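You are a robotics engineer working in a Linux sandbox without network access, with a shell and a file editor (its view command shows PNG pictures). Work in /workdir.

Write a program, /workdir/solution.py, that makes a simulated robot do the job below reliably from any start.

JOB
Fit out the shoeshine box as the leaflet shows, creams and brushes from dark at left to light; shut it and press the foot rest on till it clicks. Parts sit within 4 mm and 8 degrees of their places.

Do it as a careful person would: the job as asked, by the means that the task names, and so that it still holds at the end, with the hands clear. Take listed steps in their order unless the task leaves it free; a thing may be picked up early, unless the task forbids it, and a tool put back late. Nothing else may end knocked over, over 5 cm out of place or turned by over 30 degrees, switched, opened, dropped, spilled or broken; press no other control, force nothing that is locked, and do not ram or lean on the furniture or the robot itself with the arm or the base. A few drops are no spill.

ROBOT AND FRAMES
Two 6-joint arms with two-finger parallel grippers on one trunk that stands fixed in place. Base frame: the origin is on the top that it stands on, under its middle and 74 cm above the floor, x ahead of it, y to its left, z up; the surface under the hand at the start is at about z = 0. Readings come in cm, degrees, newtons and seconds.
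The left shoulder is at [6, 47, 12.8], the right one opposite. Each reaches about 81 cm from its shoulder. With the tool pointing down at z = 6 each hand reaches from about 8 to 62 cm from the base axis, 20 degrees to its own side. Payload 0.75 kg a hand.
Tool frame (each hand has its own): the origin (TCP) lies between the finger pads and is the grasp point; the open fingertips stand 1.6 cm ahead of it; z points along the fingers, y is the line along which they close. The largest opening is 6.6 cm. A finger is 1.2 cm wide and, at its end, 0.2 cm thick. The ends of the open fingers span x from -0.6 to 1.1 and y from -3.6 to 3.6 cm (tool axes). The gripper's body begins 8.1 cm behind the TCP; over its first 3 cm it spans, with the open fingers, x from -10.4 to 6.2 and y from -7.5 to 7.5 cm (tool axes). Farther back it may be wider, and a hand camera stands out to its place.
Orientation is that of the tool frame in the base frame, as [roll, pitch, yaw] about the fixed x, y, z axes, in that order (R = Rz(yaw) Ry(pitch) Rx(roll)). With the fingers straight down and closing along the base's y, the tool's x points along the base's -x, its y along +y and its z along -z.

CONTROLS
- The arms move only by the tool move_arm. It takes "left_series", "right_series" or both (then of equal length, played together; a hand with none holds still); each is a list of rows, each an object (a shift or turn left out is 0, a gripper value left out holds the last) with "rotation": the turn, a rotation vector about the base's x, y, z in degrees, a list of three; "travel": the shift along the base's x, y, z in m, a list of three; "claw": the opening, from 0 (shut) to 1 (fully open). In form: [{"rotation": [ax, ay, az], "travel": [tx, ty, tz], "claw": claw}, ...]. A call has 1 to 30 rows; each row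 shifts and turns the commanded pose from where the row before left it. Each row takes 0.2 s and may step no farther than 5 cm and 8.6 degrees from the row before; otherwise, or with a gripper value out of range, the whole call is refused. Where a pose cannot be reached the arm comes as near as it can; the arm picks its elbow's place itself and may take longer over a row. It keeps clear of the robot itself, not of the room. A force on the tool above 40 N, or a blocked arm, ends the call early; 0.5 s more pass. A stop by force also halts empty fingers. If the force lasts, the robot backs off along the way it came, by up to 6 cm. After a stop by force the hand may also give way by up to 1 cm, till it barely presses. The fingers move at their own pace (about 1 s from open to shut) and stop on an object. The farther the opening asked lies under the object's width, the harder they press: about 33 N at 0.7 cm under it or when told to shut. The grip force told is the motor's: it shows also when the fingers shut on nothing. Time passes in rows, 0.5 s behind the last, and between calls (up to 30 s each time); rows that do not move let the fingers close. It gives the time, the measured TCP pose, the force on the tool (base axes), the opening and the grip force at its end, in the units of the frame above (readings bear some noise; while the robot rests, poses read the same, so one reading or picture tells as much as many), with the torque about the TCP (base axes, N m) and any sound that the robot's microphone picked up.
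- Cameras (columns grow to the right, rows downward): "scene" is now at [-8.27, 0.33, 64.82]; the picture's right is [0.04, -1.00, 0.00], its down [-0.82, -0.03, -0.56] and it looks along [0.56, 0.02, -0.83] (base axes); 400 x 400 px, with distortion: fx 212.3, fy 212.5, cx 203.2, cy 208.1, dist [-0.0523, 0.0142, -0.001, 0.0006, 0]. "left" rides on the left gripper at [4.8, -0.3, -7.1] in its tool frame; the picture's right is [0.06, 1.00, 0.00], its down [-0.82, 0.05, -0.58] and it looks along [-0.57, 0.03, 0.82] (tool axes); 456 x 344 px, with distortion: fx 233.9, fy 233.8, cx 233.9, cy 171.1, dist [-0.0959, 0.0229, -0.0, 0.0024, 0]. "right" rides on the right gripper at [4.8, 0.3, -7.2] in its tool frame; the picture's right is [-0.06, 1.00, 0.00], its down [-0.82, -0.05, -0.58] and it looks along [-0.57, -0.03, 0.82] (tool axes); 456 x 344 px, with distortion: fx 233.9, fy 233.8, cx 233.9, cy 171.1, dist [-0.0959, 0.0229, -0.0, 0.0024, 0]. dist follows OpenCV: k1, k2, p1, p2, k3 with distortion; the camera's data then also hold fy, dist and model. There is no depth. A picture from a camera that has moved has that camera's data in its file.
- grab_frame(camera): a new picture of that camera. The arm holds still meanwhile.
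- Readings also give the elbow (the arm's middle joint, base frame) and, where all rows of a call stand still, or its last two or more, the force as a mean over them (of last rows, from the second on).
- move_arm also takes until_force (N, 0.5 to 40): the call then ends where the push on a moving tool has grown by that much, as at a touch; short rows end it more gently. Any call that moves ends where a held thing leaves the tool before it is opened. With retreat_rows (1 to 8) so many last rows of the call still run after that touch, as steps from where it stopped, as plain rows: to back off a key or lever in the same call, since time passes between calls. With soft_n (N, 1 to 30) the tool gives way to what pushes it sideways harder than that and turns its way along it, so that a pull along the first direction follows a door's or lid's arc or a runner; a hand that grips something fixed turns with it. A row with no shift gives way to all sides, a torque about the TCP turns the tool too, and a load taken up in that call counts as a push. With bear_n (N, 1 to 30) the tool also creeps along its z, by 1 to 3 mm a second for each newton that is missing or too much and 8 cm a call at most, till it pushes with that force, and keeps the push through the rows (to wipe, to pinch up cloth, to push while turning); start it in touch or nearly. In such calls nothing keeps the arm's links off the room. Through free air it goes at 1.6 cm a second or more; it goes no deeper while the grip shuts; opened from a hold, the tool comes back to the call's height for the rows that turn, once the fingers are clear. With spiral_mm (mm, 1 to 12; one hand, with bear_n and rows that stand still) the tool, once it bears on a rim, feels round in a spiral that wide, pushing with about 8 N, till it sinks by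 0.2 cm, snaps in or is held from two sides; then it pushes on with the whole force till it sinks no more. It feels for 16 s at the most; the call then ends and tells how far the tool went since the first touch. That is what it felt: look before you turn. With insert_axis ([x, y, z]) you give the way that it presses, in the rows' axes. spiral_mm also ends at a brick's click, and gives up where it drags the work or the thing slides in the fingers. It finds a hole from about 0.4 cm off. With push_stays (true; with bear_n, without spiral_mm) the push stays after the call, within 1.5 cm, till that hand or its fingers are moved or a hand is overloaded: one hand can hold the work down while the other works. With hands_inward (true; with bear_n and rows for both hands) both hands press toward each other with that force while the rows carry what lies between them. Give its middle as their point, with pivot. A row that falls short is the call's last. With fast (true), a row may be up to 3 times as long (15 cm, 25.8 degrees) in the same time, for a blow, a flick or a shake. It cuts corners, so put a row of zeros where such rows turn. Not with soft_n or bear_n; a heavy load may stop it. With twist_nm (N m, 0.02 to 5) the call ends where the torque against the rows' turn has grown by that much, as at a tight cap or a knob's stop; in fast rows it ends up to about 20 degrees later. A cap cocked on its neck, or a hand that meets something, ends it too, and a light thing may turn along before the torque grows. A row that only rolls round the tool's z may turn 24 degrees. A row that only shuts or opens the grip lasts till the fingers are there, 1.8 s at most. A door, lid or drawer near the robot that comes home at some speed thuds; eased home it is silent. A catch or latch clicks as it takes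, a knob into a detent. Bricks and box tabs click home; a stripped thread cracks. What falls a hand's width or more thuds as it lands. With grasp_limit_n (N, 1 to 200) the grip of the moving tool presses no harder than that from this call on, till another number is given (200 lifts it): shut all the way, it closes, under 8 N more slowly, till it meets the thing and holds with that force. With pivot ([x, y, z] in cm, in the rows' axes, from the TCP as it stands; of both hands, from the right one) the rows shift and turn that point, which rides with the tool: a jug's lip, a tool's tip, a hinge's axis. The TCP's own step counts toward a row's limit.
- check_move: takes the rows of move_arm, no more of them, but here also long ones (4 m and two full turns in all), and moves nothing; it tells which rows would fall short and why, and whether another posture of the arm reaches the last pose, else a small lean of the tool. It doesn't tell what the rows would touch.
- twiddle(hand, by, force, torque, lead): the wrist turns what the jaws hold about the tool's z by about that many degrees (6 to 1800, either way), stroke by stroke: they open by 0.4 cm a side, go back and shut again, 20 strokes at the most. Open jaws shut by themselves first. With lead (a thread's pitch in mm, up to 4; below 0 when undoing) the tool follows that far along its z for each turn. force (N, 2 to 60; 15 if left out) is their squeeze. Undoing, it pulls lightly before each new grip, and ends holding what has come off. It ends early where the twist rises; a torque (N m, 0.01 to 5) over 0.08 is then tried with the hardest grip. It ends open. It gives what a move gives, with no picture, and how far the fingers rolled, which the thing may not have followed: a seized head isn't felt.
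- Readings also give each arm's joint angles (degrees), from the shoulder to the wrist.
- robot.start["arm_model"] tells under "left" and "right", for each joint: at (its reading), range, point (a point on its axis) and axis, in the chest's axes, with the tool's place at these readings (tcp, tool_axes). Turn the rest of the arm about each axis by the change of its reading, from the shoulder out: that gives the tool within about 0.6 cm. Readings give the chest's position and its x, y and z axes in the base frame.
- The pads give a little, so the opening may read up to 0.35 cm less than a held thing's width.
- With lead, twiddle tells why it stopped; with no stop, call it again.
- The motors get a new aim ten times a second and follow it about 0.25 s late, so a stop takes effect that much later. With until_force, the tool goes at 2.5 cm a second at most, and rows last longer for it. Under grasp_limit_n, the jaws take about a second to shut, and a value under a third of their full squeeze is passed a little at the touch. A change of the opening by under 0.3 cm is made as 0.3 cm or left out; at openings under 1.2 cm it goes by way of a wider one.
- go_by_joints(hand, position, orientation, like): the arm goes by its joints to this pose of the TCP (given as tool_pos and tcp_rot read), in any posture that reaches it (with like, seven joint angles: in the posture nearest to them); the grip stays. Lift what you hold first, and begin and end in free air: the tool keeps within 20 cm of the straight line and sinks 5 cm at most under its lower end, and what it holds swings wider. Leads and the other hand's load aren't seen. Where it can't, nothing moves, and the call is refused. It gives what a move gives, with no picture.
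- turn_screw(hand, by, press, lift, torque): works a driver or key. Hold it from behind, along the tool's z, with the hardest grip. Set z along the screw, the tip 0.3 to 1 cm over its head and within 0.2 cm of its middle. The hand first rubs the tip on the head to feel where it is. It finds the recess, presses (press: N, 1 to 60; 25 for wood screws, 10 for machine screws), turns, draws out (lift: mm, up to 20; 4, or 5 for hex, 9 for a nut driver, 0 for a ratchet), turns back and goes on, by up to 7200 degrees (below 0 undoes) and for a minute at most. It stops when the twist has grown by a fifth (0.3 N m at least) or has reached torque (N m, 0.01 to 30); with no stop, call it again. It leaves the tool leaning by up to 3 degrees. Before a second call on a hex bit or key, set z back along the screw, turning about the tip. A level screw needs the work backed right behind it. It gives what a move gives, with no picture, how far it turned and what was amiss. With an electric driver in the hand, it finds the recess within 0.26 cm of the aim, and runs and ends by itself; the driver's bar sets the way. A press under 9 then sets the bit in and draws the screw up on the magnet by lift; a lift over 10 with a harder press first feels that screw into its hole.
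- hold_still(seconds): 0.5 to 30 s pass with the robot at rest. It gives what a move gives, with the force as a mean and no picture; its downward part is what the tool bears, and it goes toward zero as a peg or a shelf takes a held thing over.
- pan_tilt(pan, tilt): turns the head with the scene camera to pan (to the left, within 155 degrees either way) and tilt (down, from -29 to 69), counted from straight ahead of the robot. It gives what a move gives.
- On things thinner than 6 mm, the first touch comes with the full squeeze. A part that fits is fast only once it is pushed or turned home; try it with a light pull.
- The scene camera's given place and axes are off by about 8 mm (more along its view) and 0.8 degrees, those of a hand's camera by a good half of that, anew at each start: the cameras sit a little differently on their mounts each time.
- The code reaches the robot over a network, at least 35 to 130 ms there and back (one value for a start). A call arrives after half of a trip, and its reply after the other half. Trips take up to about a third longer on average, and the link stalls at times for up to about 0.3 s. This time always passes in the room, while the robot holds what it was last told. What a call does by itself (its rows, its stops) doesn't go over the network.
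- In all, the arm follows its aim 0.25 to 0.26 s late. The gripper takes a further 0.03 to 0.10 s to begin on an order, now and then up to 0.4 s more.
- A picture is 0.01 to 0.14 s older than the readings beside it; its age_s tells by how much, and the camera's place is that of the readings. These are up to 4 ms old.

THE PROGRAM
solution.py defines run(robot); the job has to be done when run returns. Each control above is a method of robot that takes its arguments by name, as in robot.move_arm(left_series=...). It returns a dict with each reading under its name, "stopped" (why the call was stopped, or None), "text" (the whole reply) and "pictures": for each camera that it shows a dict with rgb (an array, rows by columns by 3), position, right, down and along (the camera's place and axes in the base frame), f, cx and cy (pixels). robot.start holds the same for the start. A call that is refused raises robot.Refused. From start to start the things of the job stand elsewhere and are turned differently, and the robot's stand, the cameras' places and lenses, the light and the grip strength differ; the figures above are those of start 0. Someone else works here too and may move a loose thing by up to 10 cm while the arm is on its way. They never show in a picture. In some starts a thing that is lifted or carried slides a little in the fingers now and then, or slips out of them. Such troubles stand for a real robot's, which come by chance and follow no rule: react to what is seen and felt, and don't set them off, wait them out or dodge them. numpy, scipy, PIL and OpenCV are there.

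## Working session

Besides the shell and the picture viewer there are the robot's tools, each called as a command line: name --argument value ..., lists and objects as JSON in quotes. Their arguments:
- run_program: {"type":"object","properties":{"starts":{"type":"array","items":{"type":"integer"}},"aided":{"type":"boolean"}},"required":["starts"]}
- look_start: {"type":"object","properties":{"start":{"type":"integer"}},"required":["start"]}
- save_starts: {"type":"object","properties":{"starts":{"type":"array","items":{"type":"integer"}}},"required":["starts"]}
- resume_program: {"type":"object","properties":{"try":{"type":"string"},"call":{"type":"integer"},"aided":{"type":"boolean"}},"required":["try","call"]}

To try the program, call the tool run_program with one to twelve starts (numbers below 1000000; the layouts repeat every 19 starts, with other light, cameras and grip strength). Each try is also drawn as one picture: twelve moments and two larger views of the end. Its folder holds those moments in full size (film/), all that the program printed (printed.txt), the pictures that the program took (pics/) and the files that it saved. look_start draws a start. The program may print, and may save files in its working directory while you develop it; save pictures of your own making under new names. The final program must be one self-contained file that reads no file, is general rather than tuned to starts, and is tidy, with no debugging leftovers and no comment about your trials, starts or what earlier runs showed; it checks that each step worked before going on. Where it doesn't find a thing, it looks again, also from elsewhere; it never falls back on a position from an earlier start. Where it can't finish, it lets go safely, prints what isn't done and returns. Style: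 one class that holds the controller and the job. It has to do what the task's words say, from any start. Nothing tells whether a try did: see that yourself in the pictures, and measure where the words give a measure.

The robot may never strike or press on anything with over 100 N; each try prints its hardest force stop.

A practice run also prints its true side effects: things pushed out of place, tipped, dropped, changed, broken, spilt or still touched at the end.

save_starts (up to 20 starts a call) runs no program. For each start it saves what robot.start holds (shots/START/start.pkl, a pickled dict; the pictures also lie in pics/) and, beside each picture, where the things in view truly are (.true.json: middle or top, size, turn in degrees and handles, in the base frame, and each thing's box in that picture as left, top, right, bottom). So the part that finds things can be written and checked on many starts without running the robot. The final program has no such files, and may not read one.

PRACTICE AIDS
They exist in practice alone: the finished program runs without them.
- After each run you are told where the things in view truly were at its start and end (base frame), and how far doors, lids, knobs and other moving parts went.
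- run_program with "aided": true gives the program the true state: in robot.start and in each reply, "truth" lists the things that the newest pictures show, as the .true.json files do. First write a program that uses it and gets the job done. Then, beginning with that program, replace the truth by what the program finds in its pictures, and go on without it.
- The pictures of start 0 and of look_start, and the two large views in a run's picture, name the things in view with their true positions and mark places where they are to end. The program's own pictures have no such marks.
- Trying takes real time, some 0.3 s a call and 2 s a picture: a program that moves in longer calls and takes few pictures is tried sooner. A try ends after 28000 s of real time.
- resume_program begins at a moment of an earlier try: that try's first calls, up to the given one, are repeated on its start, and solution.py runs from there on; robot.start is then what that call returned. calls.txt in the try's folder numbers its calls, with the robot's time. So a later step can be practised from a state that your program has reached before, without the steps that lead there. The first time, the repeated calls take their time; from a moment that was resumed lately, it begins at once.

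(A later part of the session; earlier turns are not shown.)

```bash
cd /workdir && ls -la src dev runs | head -120 && wc -l src/*
```

```text
dev:
total 256
drwxr-xr-x 2 agent agent  4096 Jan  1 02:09 .
drwxr-xr-x 9 agent agent  4096 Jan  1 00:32 ..
-rw-r--r-- 1 agent agent  1186 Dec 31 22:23 V.txt
-rw-r--r-- 1 agent agent 63580 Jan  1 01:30 _all.py
-rw-r--r-- 1 agent agent  1571 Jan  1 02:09 dry.py
-rw-r--r-- 1 agent agent  1719 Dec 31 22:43 e1.py
-rw-r--r-- 1 agent agent  1310 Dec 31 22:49 exp_head.py
-rw-r--r-- 1 agent agent  1118 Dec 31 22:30 f1.py
-rw-r--r-- 1 agent agent  1328 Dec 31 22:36 f2.py
-rw-r--r-- 1 agent agent   687 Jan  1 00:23 f3.py
-rw-r--r-- 1 agent agent  2894 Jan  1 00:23 f4.py
-rw-r--r-- 1 agent agent  1559 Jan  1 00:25 f5.py
-rw-r--r-- 1 agent agent  1006 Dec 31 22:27 g1.py
-rw-r--r-- 1 agent agent  3421 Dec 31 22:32 g2.py
-rw-r--r-- 1 agent agent  3093 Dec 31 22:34 g3.pkl
-rw-r--r-- 1 agent agent  5259 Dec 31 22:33 g3.py
-rw-r--r-- 1 agent agent  3459 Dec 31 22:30 head.py
-rw-r--r-- 1 agent agent   468 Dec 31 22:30 j1.py
-rw-r--r-- 1 agent agent  1754 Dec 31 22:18 kin.py
-rw-r--r-- 1 agent agent  1018 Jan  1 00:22 l1.py
-rw-r--r-- 1 agent agent   730 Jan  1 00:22 l2.py
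-rw-r--r-- 1 agent agent  1155 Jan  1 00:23 l3.py
-rw-r--r-- 1 agent agent  1398 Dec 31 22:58 lib.py
-rw-r--r-- 1 agent agent   899 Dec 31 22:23 mont.py
-rw-r--r-- 1 agent agent  1577 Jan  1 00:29 p1.py
-rw-r--r-- 1 agent agent  1156 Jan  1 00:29 p2.py
-rw-r--r-- 1 agent agent  1326 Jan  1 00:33 p3.py
-rw-r--r-- 1 agent agent  1181 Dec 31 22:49 plot.py
-rw-r--r-- 1 agent agent  1313 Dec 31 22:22 rect.py
-rw-r--r-- 1 agent agent   756 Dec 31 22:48 s1.py
-rw-r--r-- 1 agent agent  1168 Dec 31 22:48 s2.py
-rw-r--r-- 1 agent agent   403 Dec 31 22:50 s3.py
-rw-r--r-- 1 agent agent   668 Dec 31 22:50 s4.py
-rw-r--r-- 1 agent agent   741 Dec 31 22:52 s5.py
-rw-r--r-- 1 agent agent   744 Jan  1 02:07 sh.py
-rw-r--r-- 1 agent agent   567 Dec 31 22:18 t1.py
-rw-r--r-- 1 agent agent   812 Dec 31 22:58 t2.py
-rw-r--r-- 1 agent agent   663 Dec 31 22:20 v2.py
-rw-r--r-- 1 agent agent  1036 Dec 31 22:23 v3.py
-rw-r--r-- 1 agent agent   356 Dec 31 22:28 v4.py
-rw-r--r-- 1 agent agent  1754 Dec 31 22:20 view.py
-rw-r--r-- 1 agent agent  9204 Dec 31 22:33 vis.py
-rw-r--r-- 1 agent agent  1025 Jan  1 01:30 w1.py
-rw-r--r-- 1 agent agent   830 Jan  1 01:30 w2.py
-rw-r--r-- 1 agent agent   345 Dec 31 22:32 z1.py
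-rw-r--r-- 1 agent agent   744 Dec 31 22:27 zoom.py

runs:
total 148
drwxr-xr-x 37 agent agent 4096 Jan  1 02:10 .
drwxr-xr-x  9 agent agent 4096 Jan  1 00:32 ..
drwxr-xr-x  3 agent agent 4096 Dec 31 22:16 002_start1
drwxr-xr-x  4 agent agent 4096 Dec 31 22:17 003_start0
drwxr-xr-x  4 agent agent 4096 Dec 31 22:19 004_start0
drwxr-xr-x  4 agent agent 4096 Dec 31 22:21 005_start0
drwxr-xr-x  4 agent agent 4096 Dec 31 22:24 006_start0
drwxr-xr-x  4 agent agent 4096 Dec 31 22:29 007_start0
drwxr-xr-x  4 agent agent 4096 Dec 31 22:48 008_start0
drwxr-xr-x  4 agent agent 4096 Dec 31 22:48 008_start1
drwxr-xr-x  4 agent agent 4096 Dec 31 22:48 008_start2
drwxr-xr-x  4 agent agent 4096 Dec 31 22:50 009_start0
drwxr-xr-x  4 agent agent 4096 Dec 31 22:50 009_start1
drwxr-xr-x  4 agent agent 4096 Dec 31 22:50 009_start2
drwxr-xr-x  4 agent agent 4096 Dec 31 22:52 010_start3
drwxr-xr-x  4 agent agent 4096 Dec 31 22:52 010_start4
drwxr-xr-x  4 agent agent 4096 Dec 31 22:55 011_start2
drwxr-xr-x  4 agent agent 4096 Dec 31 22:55 011_start5
drwxr-xr-x  4 agent agent 4096 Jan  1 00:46 012_start0
drwxr-xr-x  4 agent agent 4096 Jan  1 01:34 013_start0
drwxr-xr-x  4 agent agent 4096 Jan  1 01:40 013_start1
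drwxr-xr-x  4 agent agent 4096 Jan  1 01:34 013_start2
drwxr-xr-x  4 agent agent 4096 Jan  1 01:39 013_start3
drwxr-xr-x  4 agent agent 4096 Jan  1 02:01 014_start0
drwxr-xr-x  4 agent agent 4096 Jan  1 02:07 014_start1
drwxr-xr-x  4 agent agent 4096 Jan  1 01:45 014_start2
drwxr-xr-x  4 agent agent 4096 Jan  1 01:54 014_start3
drwxr-xr-x  4 agent agent 4096 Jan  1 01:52 014_start4
drwxr-xr-x  4 agent agent 4096 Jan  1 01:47 014_start5
drwxr-xr-x  4 agent agent 4096 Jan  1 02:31 015_start1
drwxr-xr-x  4 agent agent 4096 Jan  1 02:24 015_start2
drwxr-xr-x  4 agent agent 4096 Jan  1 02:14 015_start3
drwxr-xr-x  4 agent agent 4096 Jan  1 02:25 015_start4
drwxr-xr-x  4 agent agent 4096 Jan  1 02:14 015_start5
drwxr-xr-x  4 agent agent 4096 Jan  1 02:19 015_start6
drwxr-xr-x  4 agent agent 4096 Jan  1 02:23 015_start7
drwxr-xr-x  4 agent agent 4096 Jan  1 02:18 015_start8

src:
total 92
drwxr-xr-x 2 agent agent  4096 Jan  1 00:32 .
drwxr-xr-x 9 agent agent  4096 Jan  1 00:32 ..
-rw-r--r-- 1 agent agent  4486 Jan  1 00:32 a_geo.py
-rw-r--r-- 1 agent agent 10592 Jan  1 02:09 b_model.py
-rw-r--r-- 1 agent agent 11833 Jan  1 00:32 c_vision.py
-rw-r--r-- 1 agent agent 11985 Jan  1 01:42 e_plan.py
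-rw-r--r-- 1 agent agent 29610 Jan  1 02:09 f_job.py
-rw-r--r-- 1 agent agent  6062 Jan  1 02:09 z_dev.py
  125 src/a_geo.py
  234 src/b_model.py
  242 src/c_vision.py
  236 src/e_plan.py
  567 src/f_job.py
   89 src/z_dev.py
 1493 total
```

```bash
cd /workdir && cat build.sh && cat src/a_geo.py src/b_model.py
```

```text
#!/bin/bash
# build.sh [dev 'CKPT=None;LAST=13;SKIP=()']
cd /workdir; cat src/[a-y]_*.py > solution.py
if [ "$1" = dev ]; then echo "CKPT=None;LAST=13;SKIP=();$2" >> solution.py; cat src/z_dev.py >> solution.py; fi
python3 -m py_compile solution.py && wc -l solution.py
"""Fit out the shoeshine box with two arms.

Lengths are in cm and angles in degrees; poses are 4 x 4 matrices. One Kalman
filter holds the poses of all things and the errors of the arms and cameras.
It is fed by fitting the edges of small solid models to the pictures. Grasps,
hand-overs and paths are searched against the same models.
"""
from functools import lru_cache
from types import SimpleNamespace

import cv2
import numpy as np
from scipy.linalg import block_diag
from scipy.spatial import ConvexHull
from scipy.spatial.transform import Rotation

HANDS = ("left", "right")
OTHER = {"left": "right", "right": "left"}
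X, Y, Z = np.eye(3)


# ---------------------------------------------------------------- geometry

def pose(rotation=np.eye(3), position=(0, 0, 0)):
    rotation, position = np.asarray(rotation, float), np.asarray(position, float)
    T = np.zeros(np.broadcast_shapes(rotation.shape[:-2], position.shape[:-1]) + (4, 4))
    T[..., :3, :3], T[..., :3, 3], T[..., 3, 3] = rotation, position, 1
    return T


def turn(axis, degrees):
    """Rotation matrices about the coordinate axis 0, 1 or 2."""
    angle = np.radians(degrees)
    R = np.zeros(np.shape(angle) + (3, 3))
    i, j = (axis + 1) % 3, (axis + 2) % 3
    R[..., axis, axis] = 1
    R[..., i, i] = R[..., j, j] = np.cos(angle)
    R[..., j, i], R[..., i, j] = np.sin(angle), -np.sin(angle)
    return R


def at(x=0.0, y=0.0, z=0.0, yaw=0.0):
    return pose(turn(2, yaw), (x, y, z))


def inv(T):
    R = np.swapaxes(T[..., :3, :3], -1, -2)
    return pose(R, -(R @ T[..., :3, 3:])[..., 0])


def apply(T, points):
    return points @ np.swapaxes(T[..., :3, :3], -1, -2) + T[..., None, :3, 3]


def shifted(T, step):
    return pose(position=step) @ T


def motion(v):
    """The pose of a small motion: a shift and a rotation vector."""
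    return pose(Rotation.from_rotvec(v[3:], degrees=True).as_matrix(), v[:3])


def twist(T):
    return np.r_[T[:3, 3], Rotation.from_matrix(T[:3, :3]).as_rotvec(degrees=True)]


def adjoint(T):
    """Carries small motions from the frame T to the frame that T is given in."""
    R, A = T[:3, :3], np.zeros((6, 6))
    A[:3, :3] = A[3:, 3:] = R
    A[:3, 3:] = np.radians(np.cross(T[:3, 3], R.T).T)
    return A


def unit(v):
    return v / np.maximum(norm(v), 1e-9)[..., None]


def norm(v):
    return np.linalg.norm(v, axis=-1)


def angle_between(a, b):
    return np.degrees(np.arccos(np.clip((unit(a) * unit(b)).sum(-1), -1, 1)))


# -------------------------------------------------------------- kinematics

CRANK = 11.23  # the elbow sits this far ahead of the upper arm's beam


def arm_geometry(model, chest):
    """Link lengths and joint ranges; the listed third joint does not move."""
    points, moving = np.array(model["point"]), [0, 1, 3, 4, 5, 6]
    return SimpleNamespace(
        shoulder=points[1] + chest, upper=norm(points[3] - points[1]),
        fore=norm(points[5] - points[3]), hand=norm(model["tcp"] - points[5]),
        low=np.array(model["range"])[moving, 0], high=np.array(model["range"])[moving, 1])


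def links(arm, q):
    """Poses of the upper arm, the forearm and the tool for joint angles q."""
    R1 = turn(2, q[..., 0]) @ turn(1, q[..., 1])
    R2 = R1 @ turn(1, q[..., 2] - 90)
    R3 = R2 @ turn(0, q[..., 3]) @ turn(1, q[..., 4]) @ turn(0, q[..., 5]) @ turn(1, 90)
    elbow = arm.shoulder + arm.upper * R1 @ turn(1, CRANK)[:, 2]
    tip = elbow + arm.fore * R2[..., 0] + arm.hand * R3[..., 2]
    return pose(R1, arm.shoulder), pose(R2, elbow), pose(R3, tip)


def solve(arm, T):
    """Joint angles for tool poses, with the elbow up and the wrist bent down."""
    wrist = T[..., :3, 3] - arm.hand * T[..., :3, 2] - arm.shoulder
    azimuth = np.degrees(np.arctan2(wrist[..., 1], wrist[..., 0]))
    cosine = (norm(wrist) ** 2 - arm.upper ** 2 - arm.fore ** 2) / (2 * arm.upper * arm.fore)
    bend = np.arccos(np.clip(cosine, -1, 1))
    slope = (np.arctan2(norm(wrist[..., :2]), wrist[..., 2])
             - np.arctan2(arm.fore * np.sin(bend), arm.upper + arm.fore * np.cos(bend)))
    shoulder, elbow = np.degrees(slope) - CRANK, np.degrees(bend) + CRANK
    forearm = turn(2, azimuth) @ turn(1, shoulder + elbow - 90)
    M = np.swapaxes(forearm, -1, -2) @ T[..., :3, :3] @ turn(1, -90)
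    hand = (np.arctan2(M[..., 1, 0], -M[..., 2, 0]), np.arccos(np.clip(M[..., 0, 0], -1, 1)),
            np.arctan2(M[..., 0, 1], M[..., 0, 2]))
    return np.stack([azimuth, shoulder, elbow, *np.degrees(hand)], -1)


# ------------------------------------------------------------ solid models

(BLUE, TABLE, WOOD, PALE, BLACK, BROWN, WHITE, CREAM, GREY, RED, ORANGE, BRASS,
 CARD, ROBOT) = range(14)
UNKNOWN = -1
BOARD_TOP = 0.9


def solid(corners, colour, form="hull", step=0.4):
    """A convex body: its planes, and samples of its edges with both face normals."""
    corners = np.array(corners, float)
    hull = ConvexHull(corners)
    planes, face = np.unique(np.round(hull.equations, 5) + 0.0, axis=0, return_inverse=True)
    normals, samples = planes[face.ravel(), :3], []
    for i, (triangle, neighbours) in enumerate(zip(hull.simplices, hull.neighbors)):
        for k, j in enumerate(neighbours):
            if j > i and normals[i] @ normals[j] < 0.9999:
                a, b = corners[np.delete(triangle, k)]
                count = max(1, round(norm(b - a) / step))
                samples += [(a + (b - a) * (n + 0.5) / count, unit(b - a), normals[i], normals[j])
                            for n in range(count)]
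    low, high = corners.min(0), corners.max(0)
    return SimpleNamespace(planes=planes, samples=np.array(samples), colour=colour, form=form,
                           centre=(low + high) / 2, half=(high - low) / 2,
                           radius=norm(corners - (low + high) / 2).max())


def span(a):
    return (-a, a) if np.isscalar(a) else a


def block(x, y, z, colour, step=0.4):
    corners = [(a, b, c) for a in span(x) for b in span(y) for c in span(z)]
    return solid(corners, colour, "block", step)


def drum(radius, z, colour, x=0.0, y=0.0, bevel=0.0):
    rings = [(radius, z[0]), (radius, z[1] - bevel), (radius - bevel, z[1])]
    corners = [(x + r * np.cos(a), y + r * np.sin(a), h)
               for a in np.radians(range(0, 360, 15)) for r, h in rings]
    return solid(corners, colour, "drum")


def shape(solids, painted=()):
    """A rigid body of several solids; painted ones are seen but have no bulk."""
    low = np.min([s.centre - s.half for s in solids], 0)
    high = np.max([s.centre + s.half for s in solids], 0)
    seen = [*solids, *painted]
    return SimpleNamespace(solids=solids, seen=seen, samples=np.vstack([s.samples for s in seen]),
                           centre=(low + high) / 2, half=(high - low) / 2)


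def ribs(x, y, z, along):
    """The two ribs of a groove for a divider that runs along x or y."""
    sides = (np.array([-0.85, -0.35]), np.array([0.35, 0.85]))
    if along == "x":
        return [block(x, y + side, z, PALE) for side in sides]
    return [block(x + side, y, z, PALE) for side in sides]


def box_shape():
    z, rib = (0.8, 7.4), (0.8, 4.8)
    return shape(
        [block(8.4, 12.9, (0, 0.8), WOOD), block((-8.4, -7.5), 12.9, z, WOOD),
         block((7.5, 8.4), 12.9, z, WOOD), block(7.5, (-12.9, -12), z, WOOD),
         block(7.5, (12, 12.9), z, WOOD), block(2.8, (-15.9, -12.9), (0, 4), WOOD),
         block(5.5, (12.9, 16.5), (0, 3), WOOD),
         *ribs(0, (-12, -11.3), rib, "y"), *ribs(0, (11.3, 12), rib, "y"),
         *ribs((6.8, 7.5), 0, rib, "x"), *ribs((-7.5, -6.8), 4, rib, "x"),
         *ribs((-7.5, -6.8), -4, rib, "x")],
        [block(1.6, (-15.15, -14.55), (3.9, 4.01), BLACK),
         *(drum(0.65, (2.9, 3.01), BLACK, x, 14.9) for x in (-3.2, 3.2))])


def jar_shape(colour):
    return shape([drum(2.27, (0, 0.9), colour), drum(2.27, (0.9, 3.0), PALE),
                  drum(2.27, (3.0, 3.7), colour), drum(2.35, (3.7, 5.2), colour, bevel=0.1)])


def brush_shape(colour, bristles):
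    back = [(a * x, b * y, z) for a in (-1, 1) for b in (-1, 1)
            for x, y, z in ((2, 4.8, 2.2), (1.8, 5, 2.2), (2, 4.8, 3.2), (1.8, 5, 3.2),
                            (1.8, 4.8, 3.4))]
    return shape([solid(back, colour, "block"), block(1.7, 4.6, (0, 2.2), bristles)])


def foot_shape():
    outline = ((1.2, -5.65), (1.76, -5.1), (2.55, 2.4), (1.94, 4.56), (0.63, 5.65))
    plate = [(s * x, y, z) for s in (-1, 1) for x, y in outline for z in (1.6, 2.1)]
    return shape([block(2, (-3.6, 3.35), (0, 1.6), GREY), solid(plate, GREY),
                  block(1.9, (-2.25, -1.75), (2.1, 2.7), GREY)])


def horn_shape():
    outline = ((1.5, 0), (1.5, 2.9), (0.89, 9.9), (0.38, 10.5))
    return shape([solid([(s * x, y, z) for s in (-1, 1) for y in (-0.2, 0.2)
                         for x, z in outline], RED)])


def leaflet_shape():
    sheet = apply(pose(turn(1, -28), (8.7, 0, 0.2)),
                  np.array([(x, y, z) for x in span(0.2) for y in span(21) for z in (0, 29.7)]))
    struts = [[(x, y + d, z) for x, z in ((8.5, 0.3), (-7.5, 0.3), (-1.8, 19.5)) for d in (-0.15, 0.15)]
              for y in (-12.5, 12.5)]
    return shape([solid(sheet, CARD, "slab", step=1), block(9.65, 21, (0, 0.3), CARD, step=1),
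                  *(solid(strut, CARD, step=1) for strut in struts)])


def divider_stand(at_y):
    return shape([block(x, (y - 0.5, y + 0.5), (0, 1.1), PALE)
                  for x in ((-1.02, -0.35), (0.35, 1.02)) for y in (-at_y, at_y)])


SHAPES = {
    "table": shape([block((-12, 69), 72, (-3, 0), TABLE, step=50)]),
    "board": shape([block(16.5, 42.15, (0, BOARD_TOP), BLUE, step=1)]),
    "leaflet": leaflet_shape(),
    "box": box_shape(),
    "lid": shape([block(8.4, 12.9, (0.55, 1.25), WOOD), block(7.4, 11.9, (0, 0.55), WOOD),
                  block(2, 3.45, (1.25, 4.45), WOOD),
                  *(drum(0.37, (4.45, 5.5), BRASS, 0, y, 0.1) for y in (-2, 2))]),
    "long divider": shape([block(0.3, 11.9, (0, 4), PALE), *ribs((0.3, 1), 0, (0, 3.9), "x"),
                           *ribs((-1, -0.3), 4, (0, 3.9), "x"),
                           *ribs((-1, -0.3), -4, (0, 3.9), "x")]),
    "short divider": shape([block(0.3, 3.5, (0, 4), PALE)]),
    "black cream": jar_shape(BLACK),
    "brown cream": jar_shape(BROWN),
    "white cream": jar_shape(WHITE),
    "black brush": brush_shape(BLACK, BLACK),
    "cream brush": brush_shape(CREAM, PALE),
    "foot rest": foot_shape(),
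    "dauber": shape([drum(0.58, (0, 6.2), ORANGE), drum(1.25, (6.2, 7.55), ORANGE),
                     drum(1.18, (7.55, 9.1), GREY, bevel=0.25)]),
    "shoe horn": horn_shape(),
}
STANDS = {
    "long divider": divider_stand(9.5),
    "short divider": divider_stand(2.5),
    "dauber": shape([drum(1.3, (0, 2), PALE)]),
    "shoe horn": shape([block(2.3, 1, (0, 2.1), PALE)]),
}

# Sections of a finger: z, the range in x, and the range in y from its tip's pad outward.
FINGER = np.array([(1.6, -0.11, 0.89, 0.0, 0.15), (-4.4, -2.3, 2.1, 0.62, 2.75),
                   (-8.1, -2.3, 2.1, 0.3, 2.2)])
PINCH = np.array([0.35, 0, 1.1])  # the middle of the fingers' hold, in the tool frame
TIP = np.array([0.39, 0, 1.6])
WIDEST = 6.61
PALM = (((-2, 2), (-7.5, 7.5), (-10.3, -8.1)), ((-10.4, -2), (-2.4, 2.4), (-13, -8.3)),
        ((2, 6.2), (-1.6, 1.6), (-11, -8.3)), ((-3, 3), (-3, 3), (-22, -10.3)))
UPPER_ARM = (((-2.3, 2.3), (-3, 3), (5, 32.3)), ((2.3, 8.5), (-3, 3), (27.7, 32.3)))
FOREARM = (((0, 30), (-2.7, 2.7), (-2.5, 2.5)),)


@lru_cache(maxsize=256)
def fingers_shape(width, grown=0.0, sections=3):
    """The fingers at an opening, in the tool frame."""
    sections = FINGER[:sections] + grown * np.array([1, -1, 1, -1, 1])
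    return shape([solid([(x, side * (width / 2 + y), z) for z, *s in sections
                         for x in s[:2] for y in s[2:]], ROBOT, step=0.25) for side in (-1, 1)])


@lru_cache(maxsize=16)
def link_shape(blocks, grown=0.0):
    return shape([block(*(np.add(side, (-grown, grown)) for side in sides), ROBOT, step=50)
                  for sides in blocks])


def filling(blocks):
    """Balls (x, y, z, radius) that fill some blocks."""
    balls = []
    for low, high in np.swapaxes(np.array(blocks, float), 1, 2):
        radius = (high - low).min() / 2
        axes = [np.linspace(a + radius, b - radius, max(2, int((b - a) / radius / 1.3 + 0.3)))
                if b - a > 2.6 * radius else [(a + b) / 2] for a, b in zip(low, high)]
        balls += [(x, y, z, 1.15 * radius) for x in axes[0] for y in axes[1] for z in axes[2]]
    return np.array(balls)


def finger_filling():
    """Balls along the finger on the +y side, its pad at y = 0."""
    balls = []
    for z in (1.5, 1.1, 0.6, 0.1, -0.5, -1.1, -1.8, -2.6, -3.5, -4.4, -5.6, -7):
        x0, x1, y0, y1 = (np.interp(-z, -FINGER[:, 0], column) for column in FINGER[:, 1:].T)
        radius = (y1 - y0) / 2
        balls += [(x, y0 + radius, z, radius) for x in np.linspace(x0 + radius, x1 - radius, 3)]
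        balls += [(x, y1 - 0.08, z, 0.08) for x in (x0 + 0.08, x1 - 0.08)]
    return np.array(balls)


FINGER_BALLS, PALM_BALLS = finger_filling(), filling(PALM)
UPPER_BALLS, FORE_BALLS = filling(UPPER_ARM), filling(FOREARM)


def finger_balls(width):
    """The balls of both fingers, one set for each opening given."""
    finger = FINGER_BALLS + np.asarray(width)[..., None, None] * (0, 0.5, 0, 0)
    return np.concatenate([finger, finger * (1, -1, 1, 1)], -2)


def distance(body, points):
    """Signed distance of points from a solid; for a hull, a lower bound of it."""
    if body.form in ("hull", "slab"):
        d = points @ body.planes[:, :3].T + body.planes[:, 3]
    else:
        d = np.abs(points - body.centre) - body.half
    if body.form == "hull":
        return d.max(-1)
    if body.form == "drum":
        d = np.c_[norm(points[:, :2] - body.centre[:2]) - body.half[0], d[:, 2]]
    return norm(np.maximum(d, 0)) + np.minimum(d.max(-1), 0)


def clearance(obstacles, poses, balls, limit):
    """For each pose, the room (up to limit) between its balls and a list of (shape, pose)."""
    centres = apply(poses, balls[..., :3])
    points = centres.reshape(-1, 3)
    radii = np.broadcast_to(balls[..., 3], centres.shape[:-1]).ravel()
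    room = np.full(len(points), float(limit))
    columns, reach = np.ascontiguousarray(points.T), radii + limit
    for body, T in obstacles:
        centre, half = apply(T, body.centre)[0], np.abs(T[:3, :3]) @ body.half
        near = np.nonzero(np.abs(columns[2] - centre[2]) < half[2] + reach)[0]
        for k in (1, 0):
            near = near[np.abs(columns[k, near] - centre[k]) < half[k] + reach[near]]
        local, size, far = (points[near] - T[:3, 3]) @ T[:3, :3], radii[near], reach[near]
        for part in body.solids if len(near) else ():
            k = part.half.argmin()
            close = np.nonzero(np.abs(local[:, k] - part.centre[k]) < part.half[k] + far)[0]
            gap = distance(part, local[close]) - size[close]
            room[near[close]] = np.minimum(room[near[close]], gap)
    return room.reshape(centres.shape[:-1]).min(-1)
```

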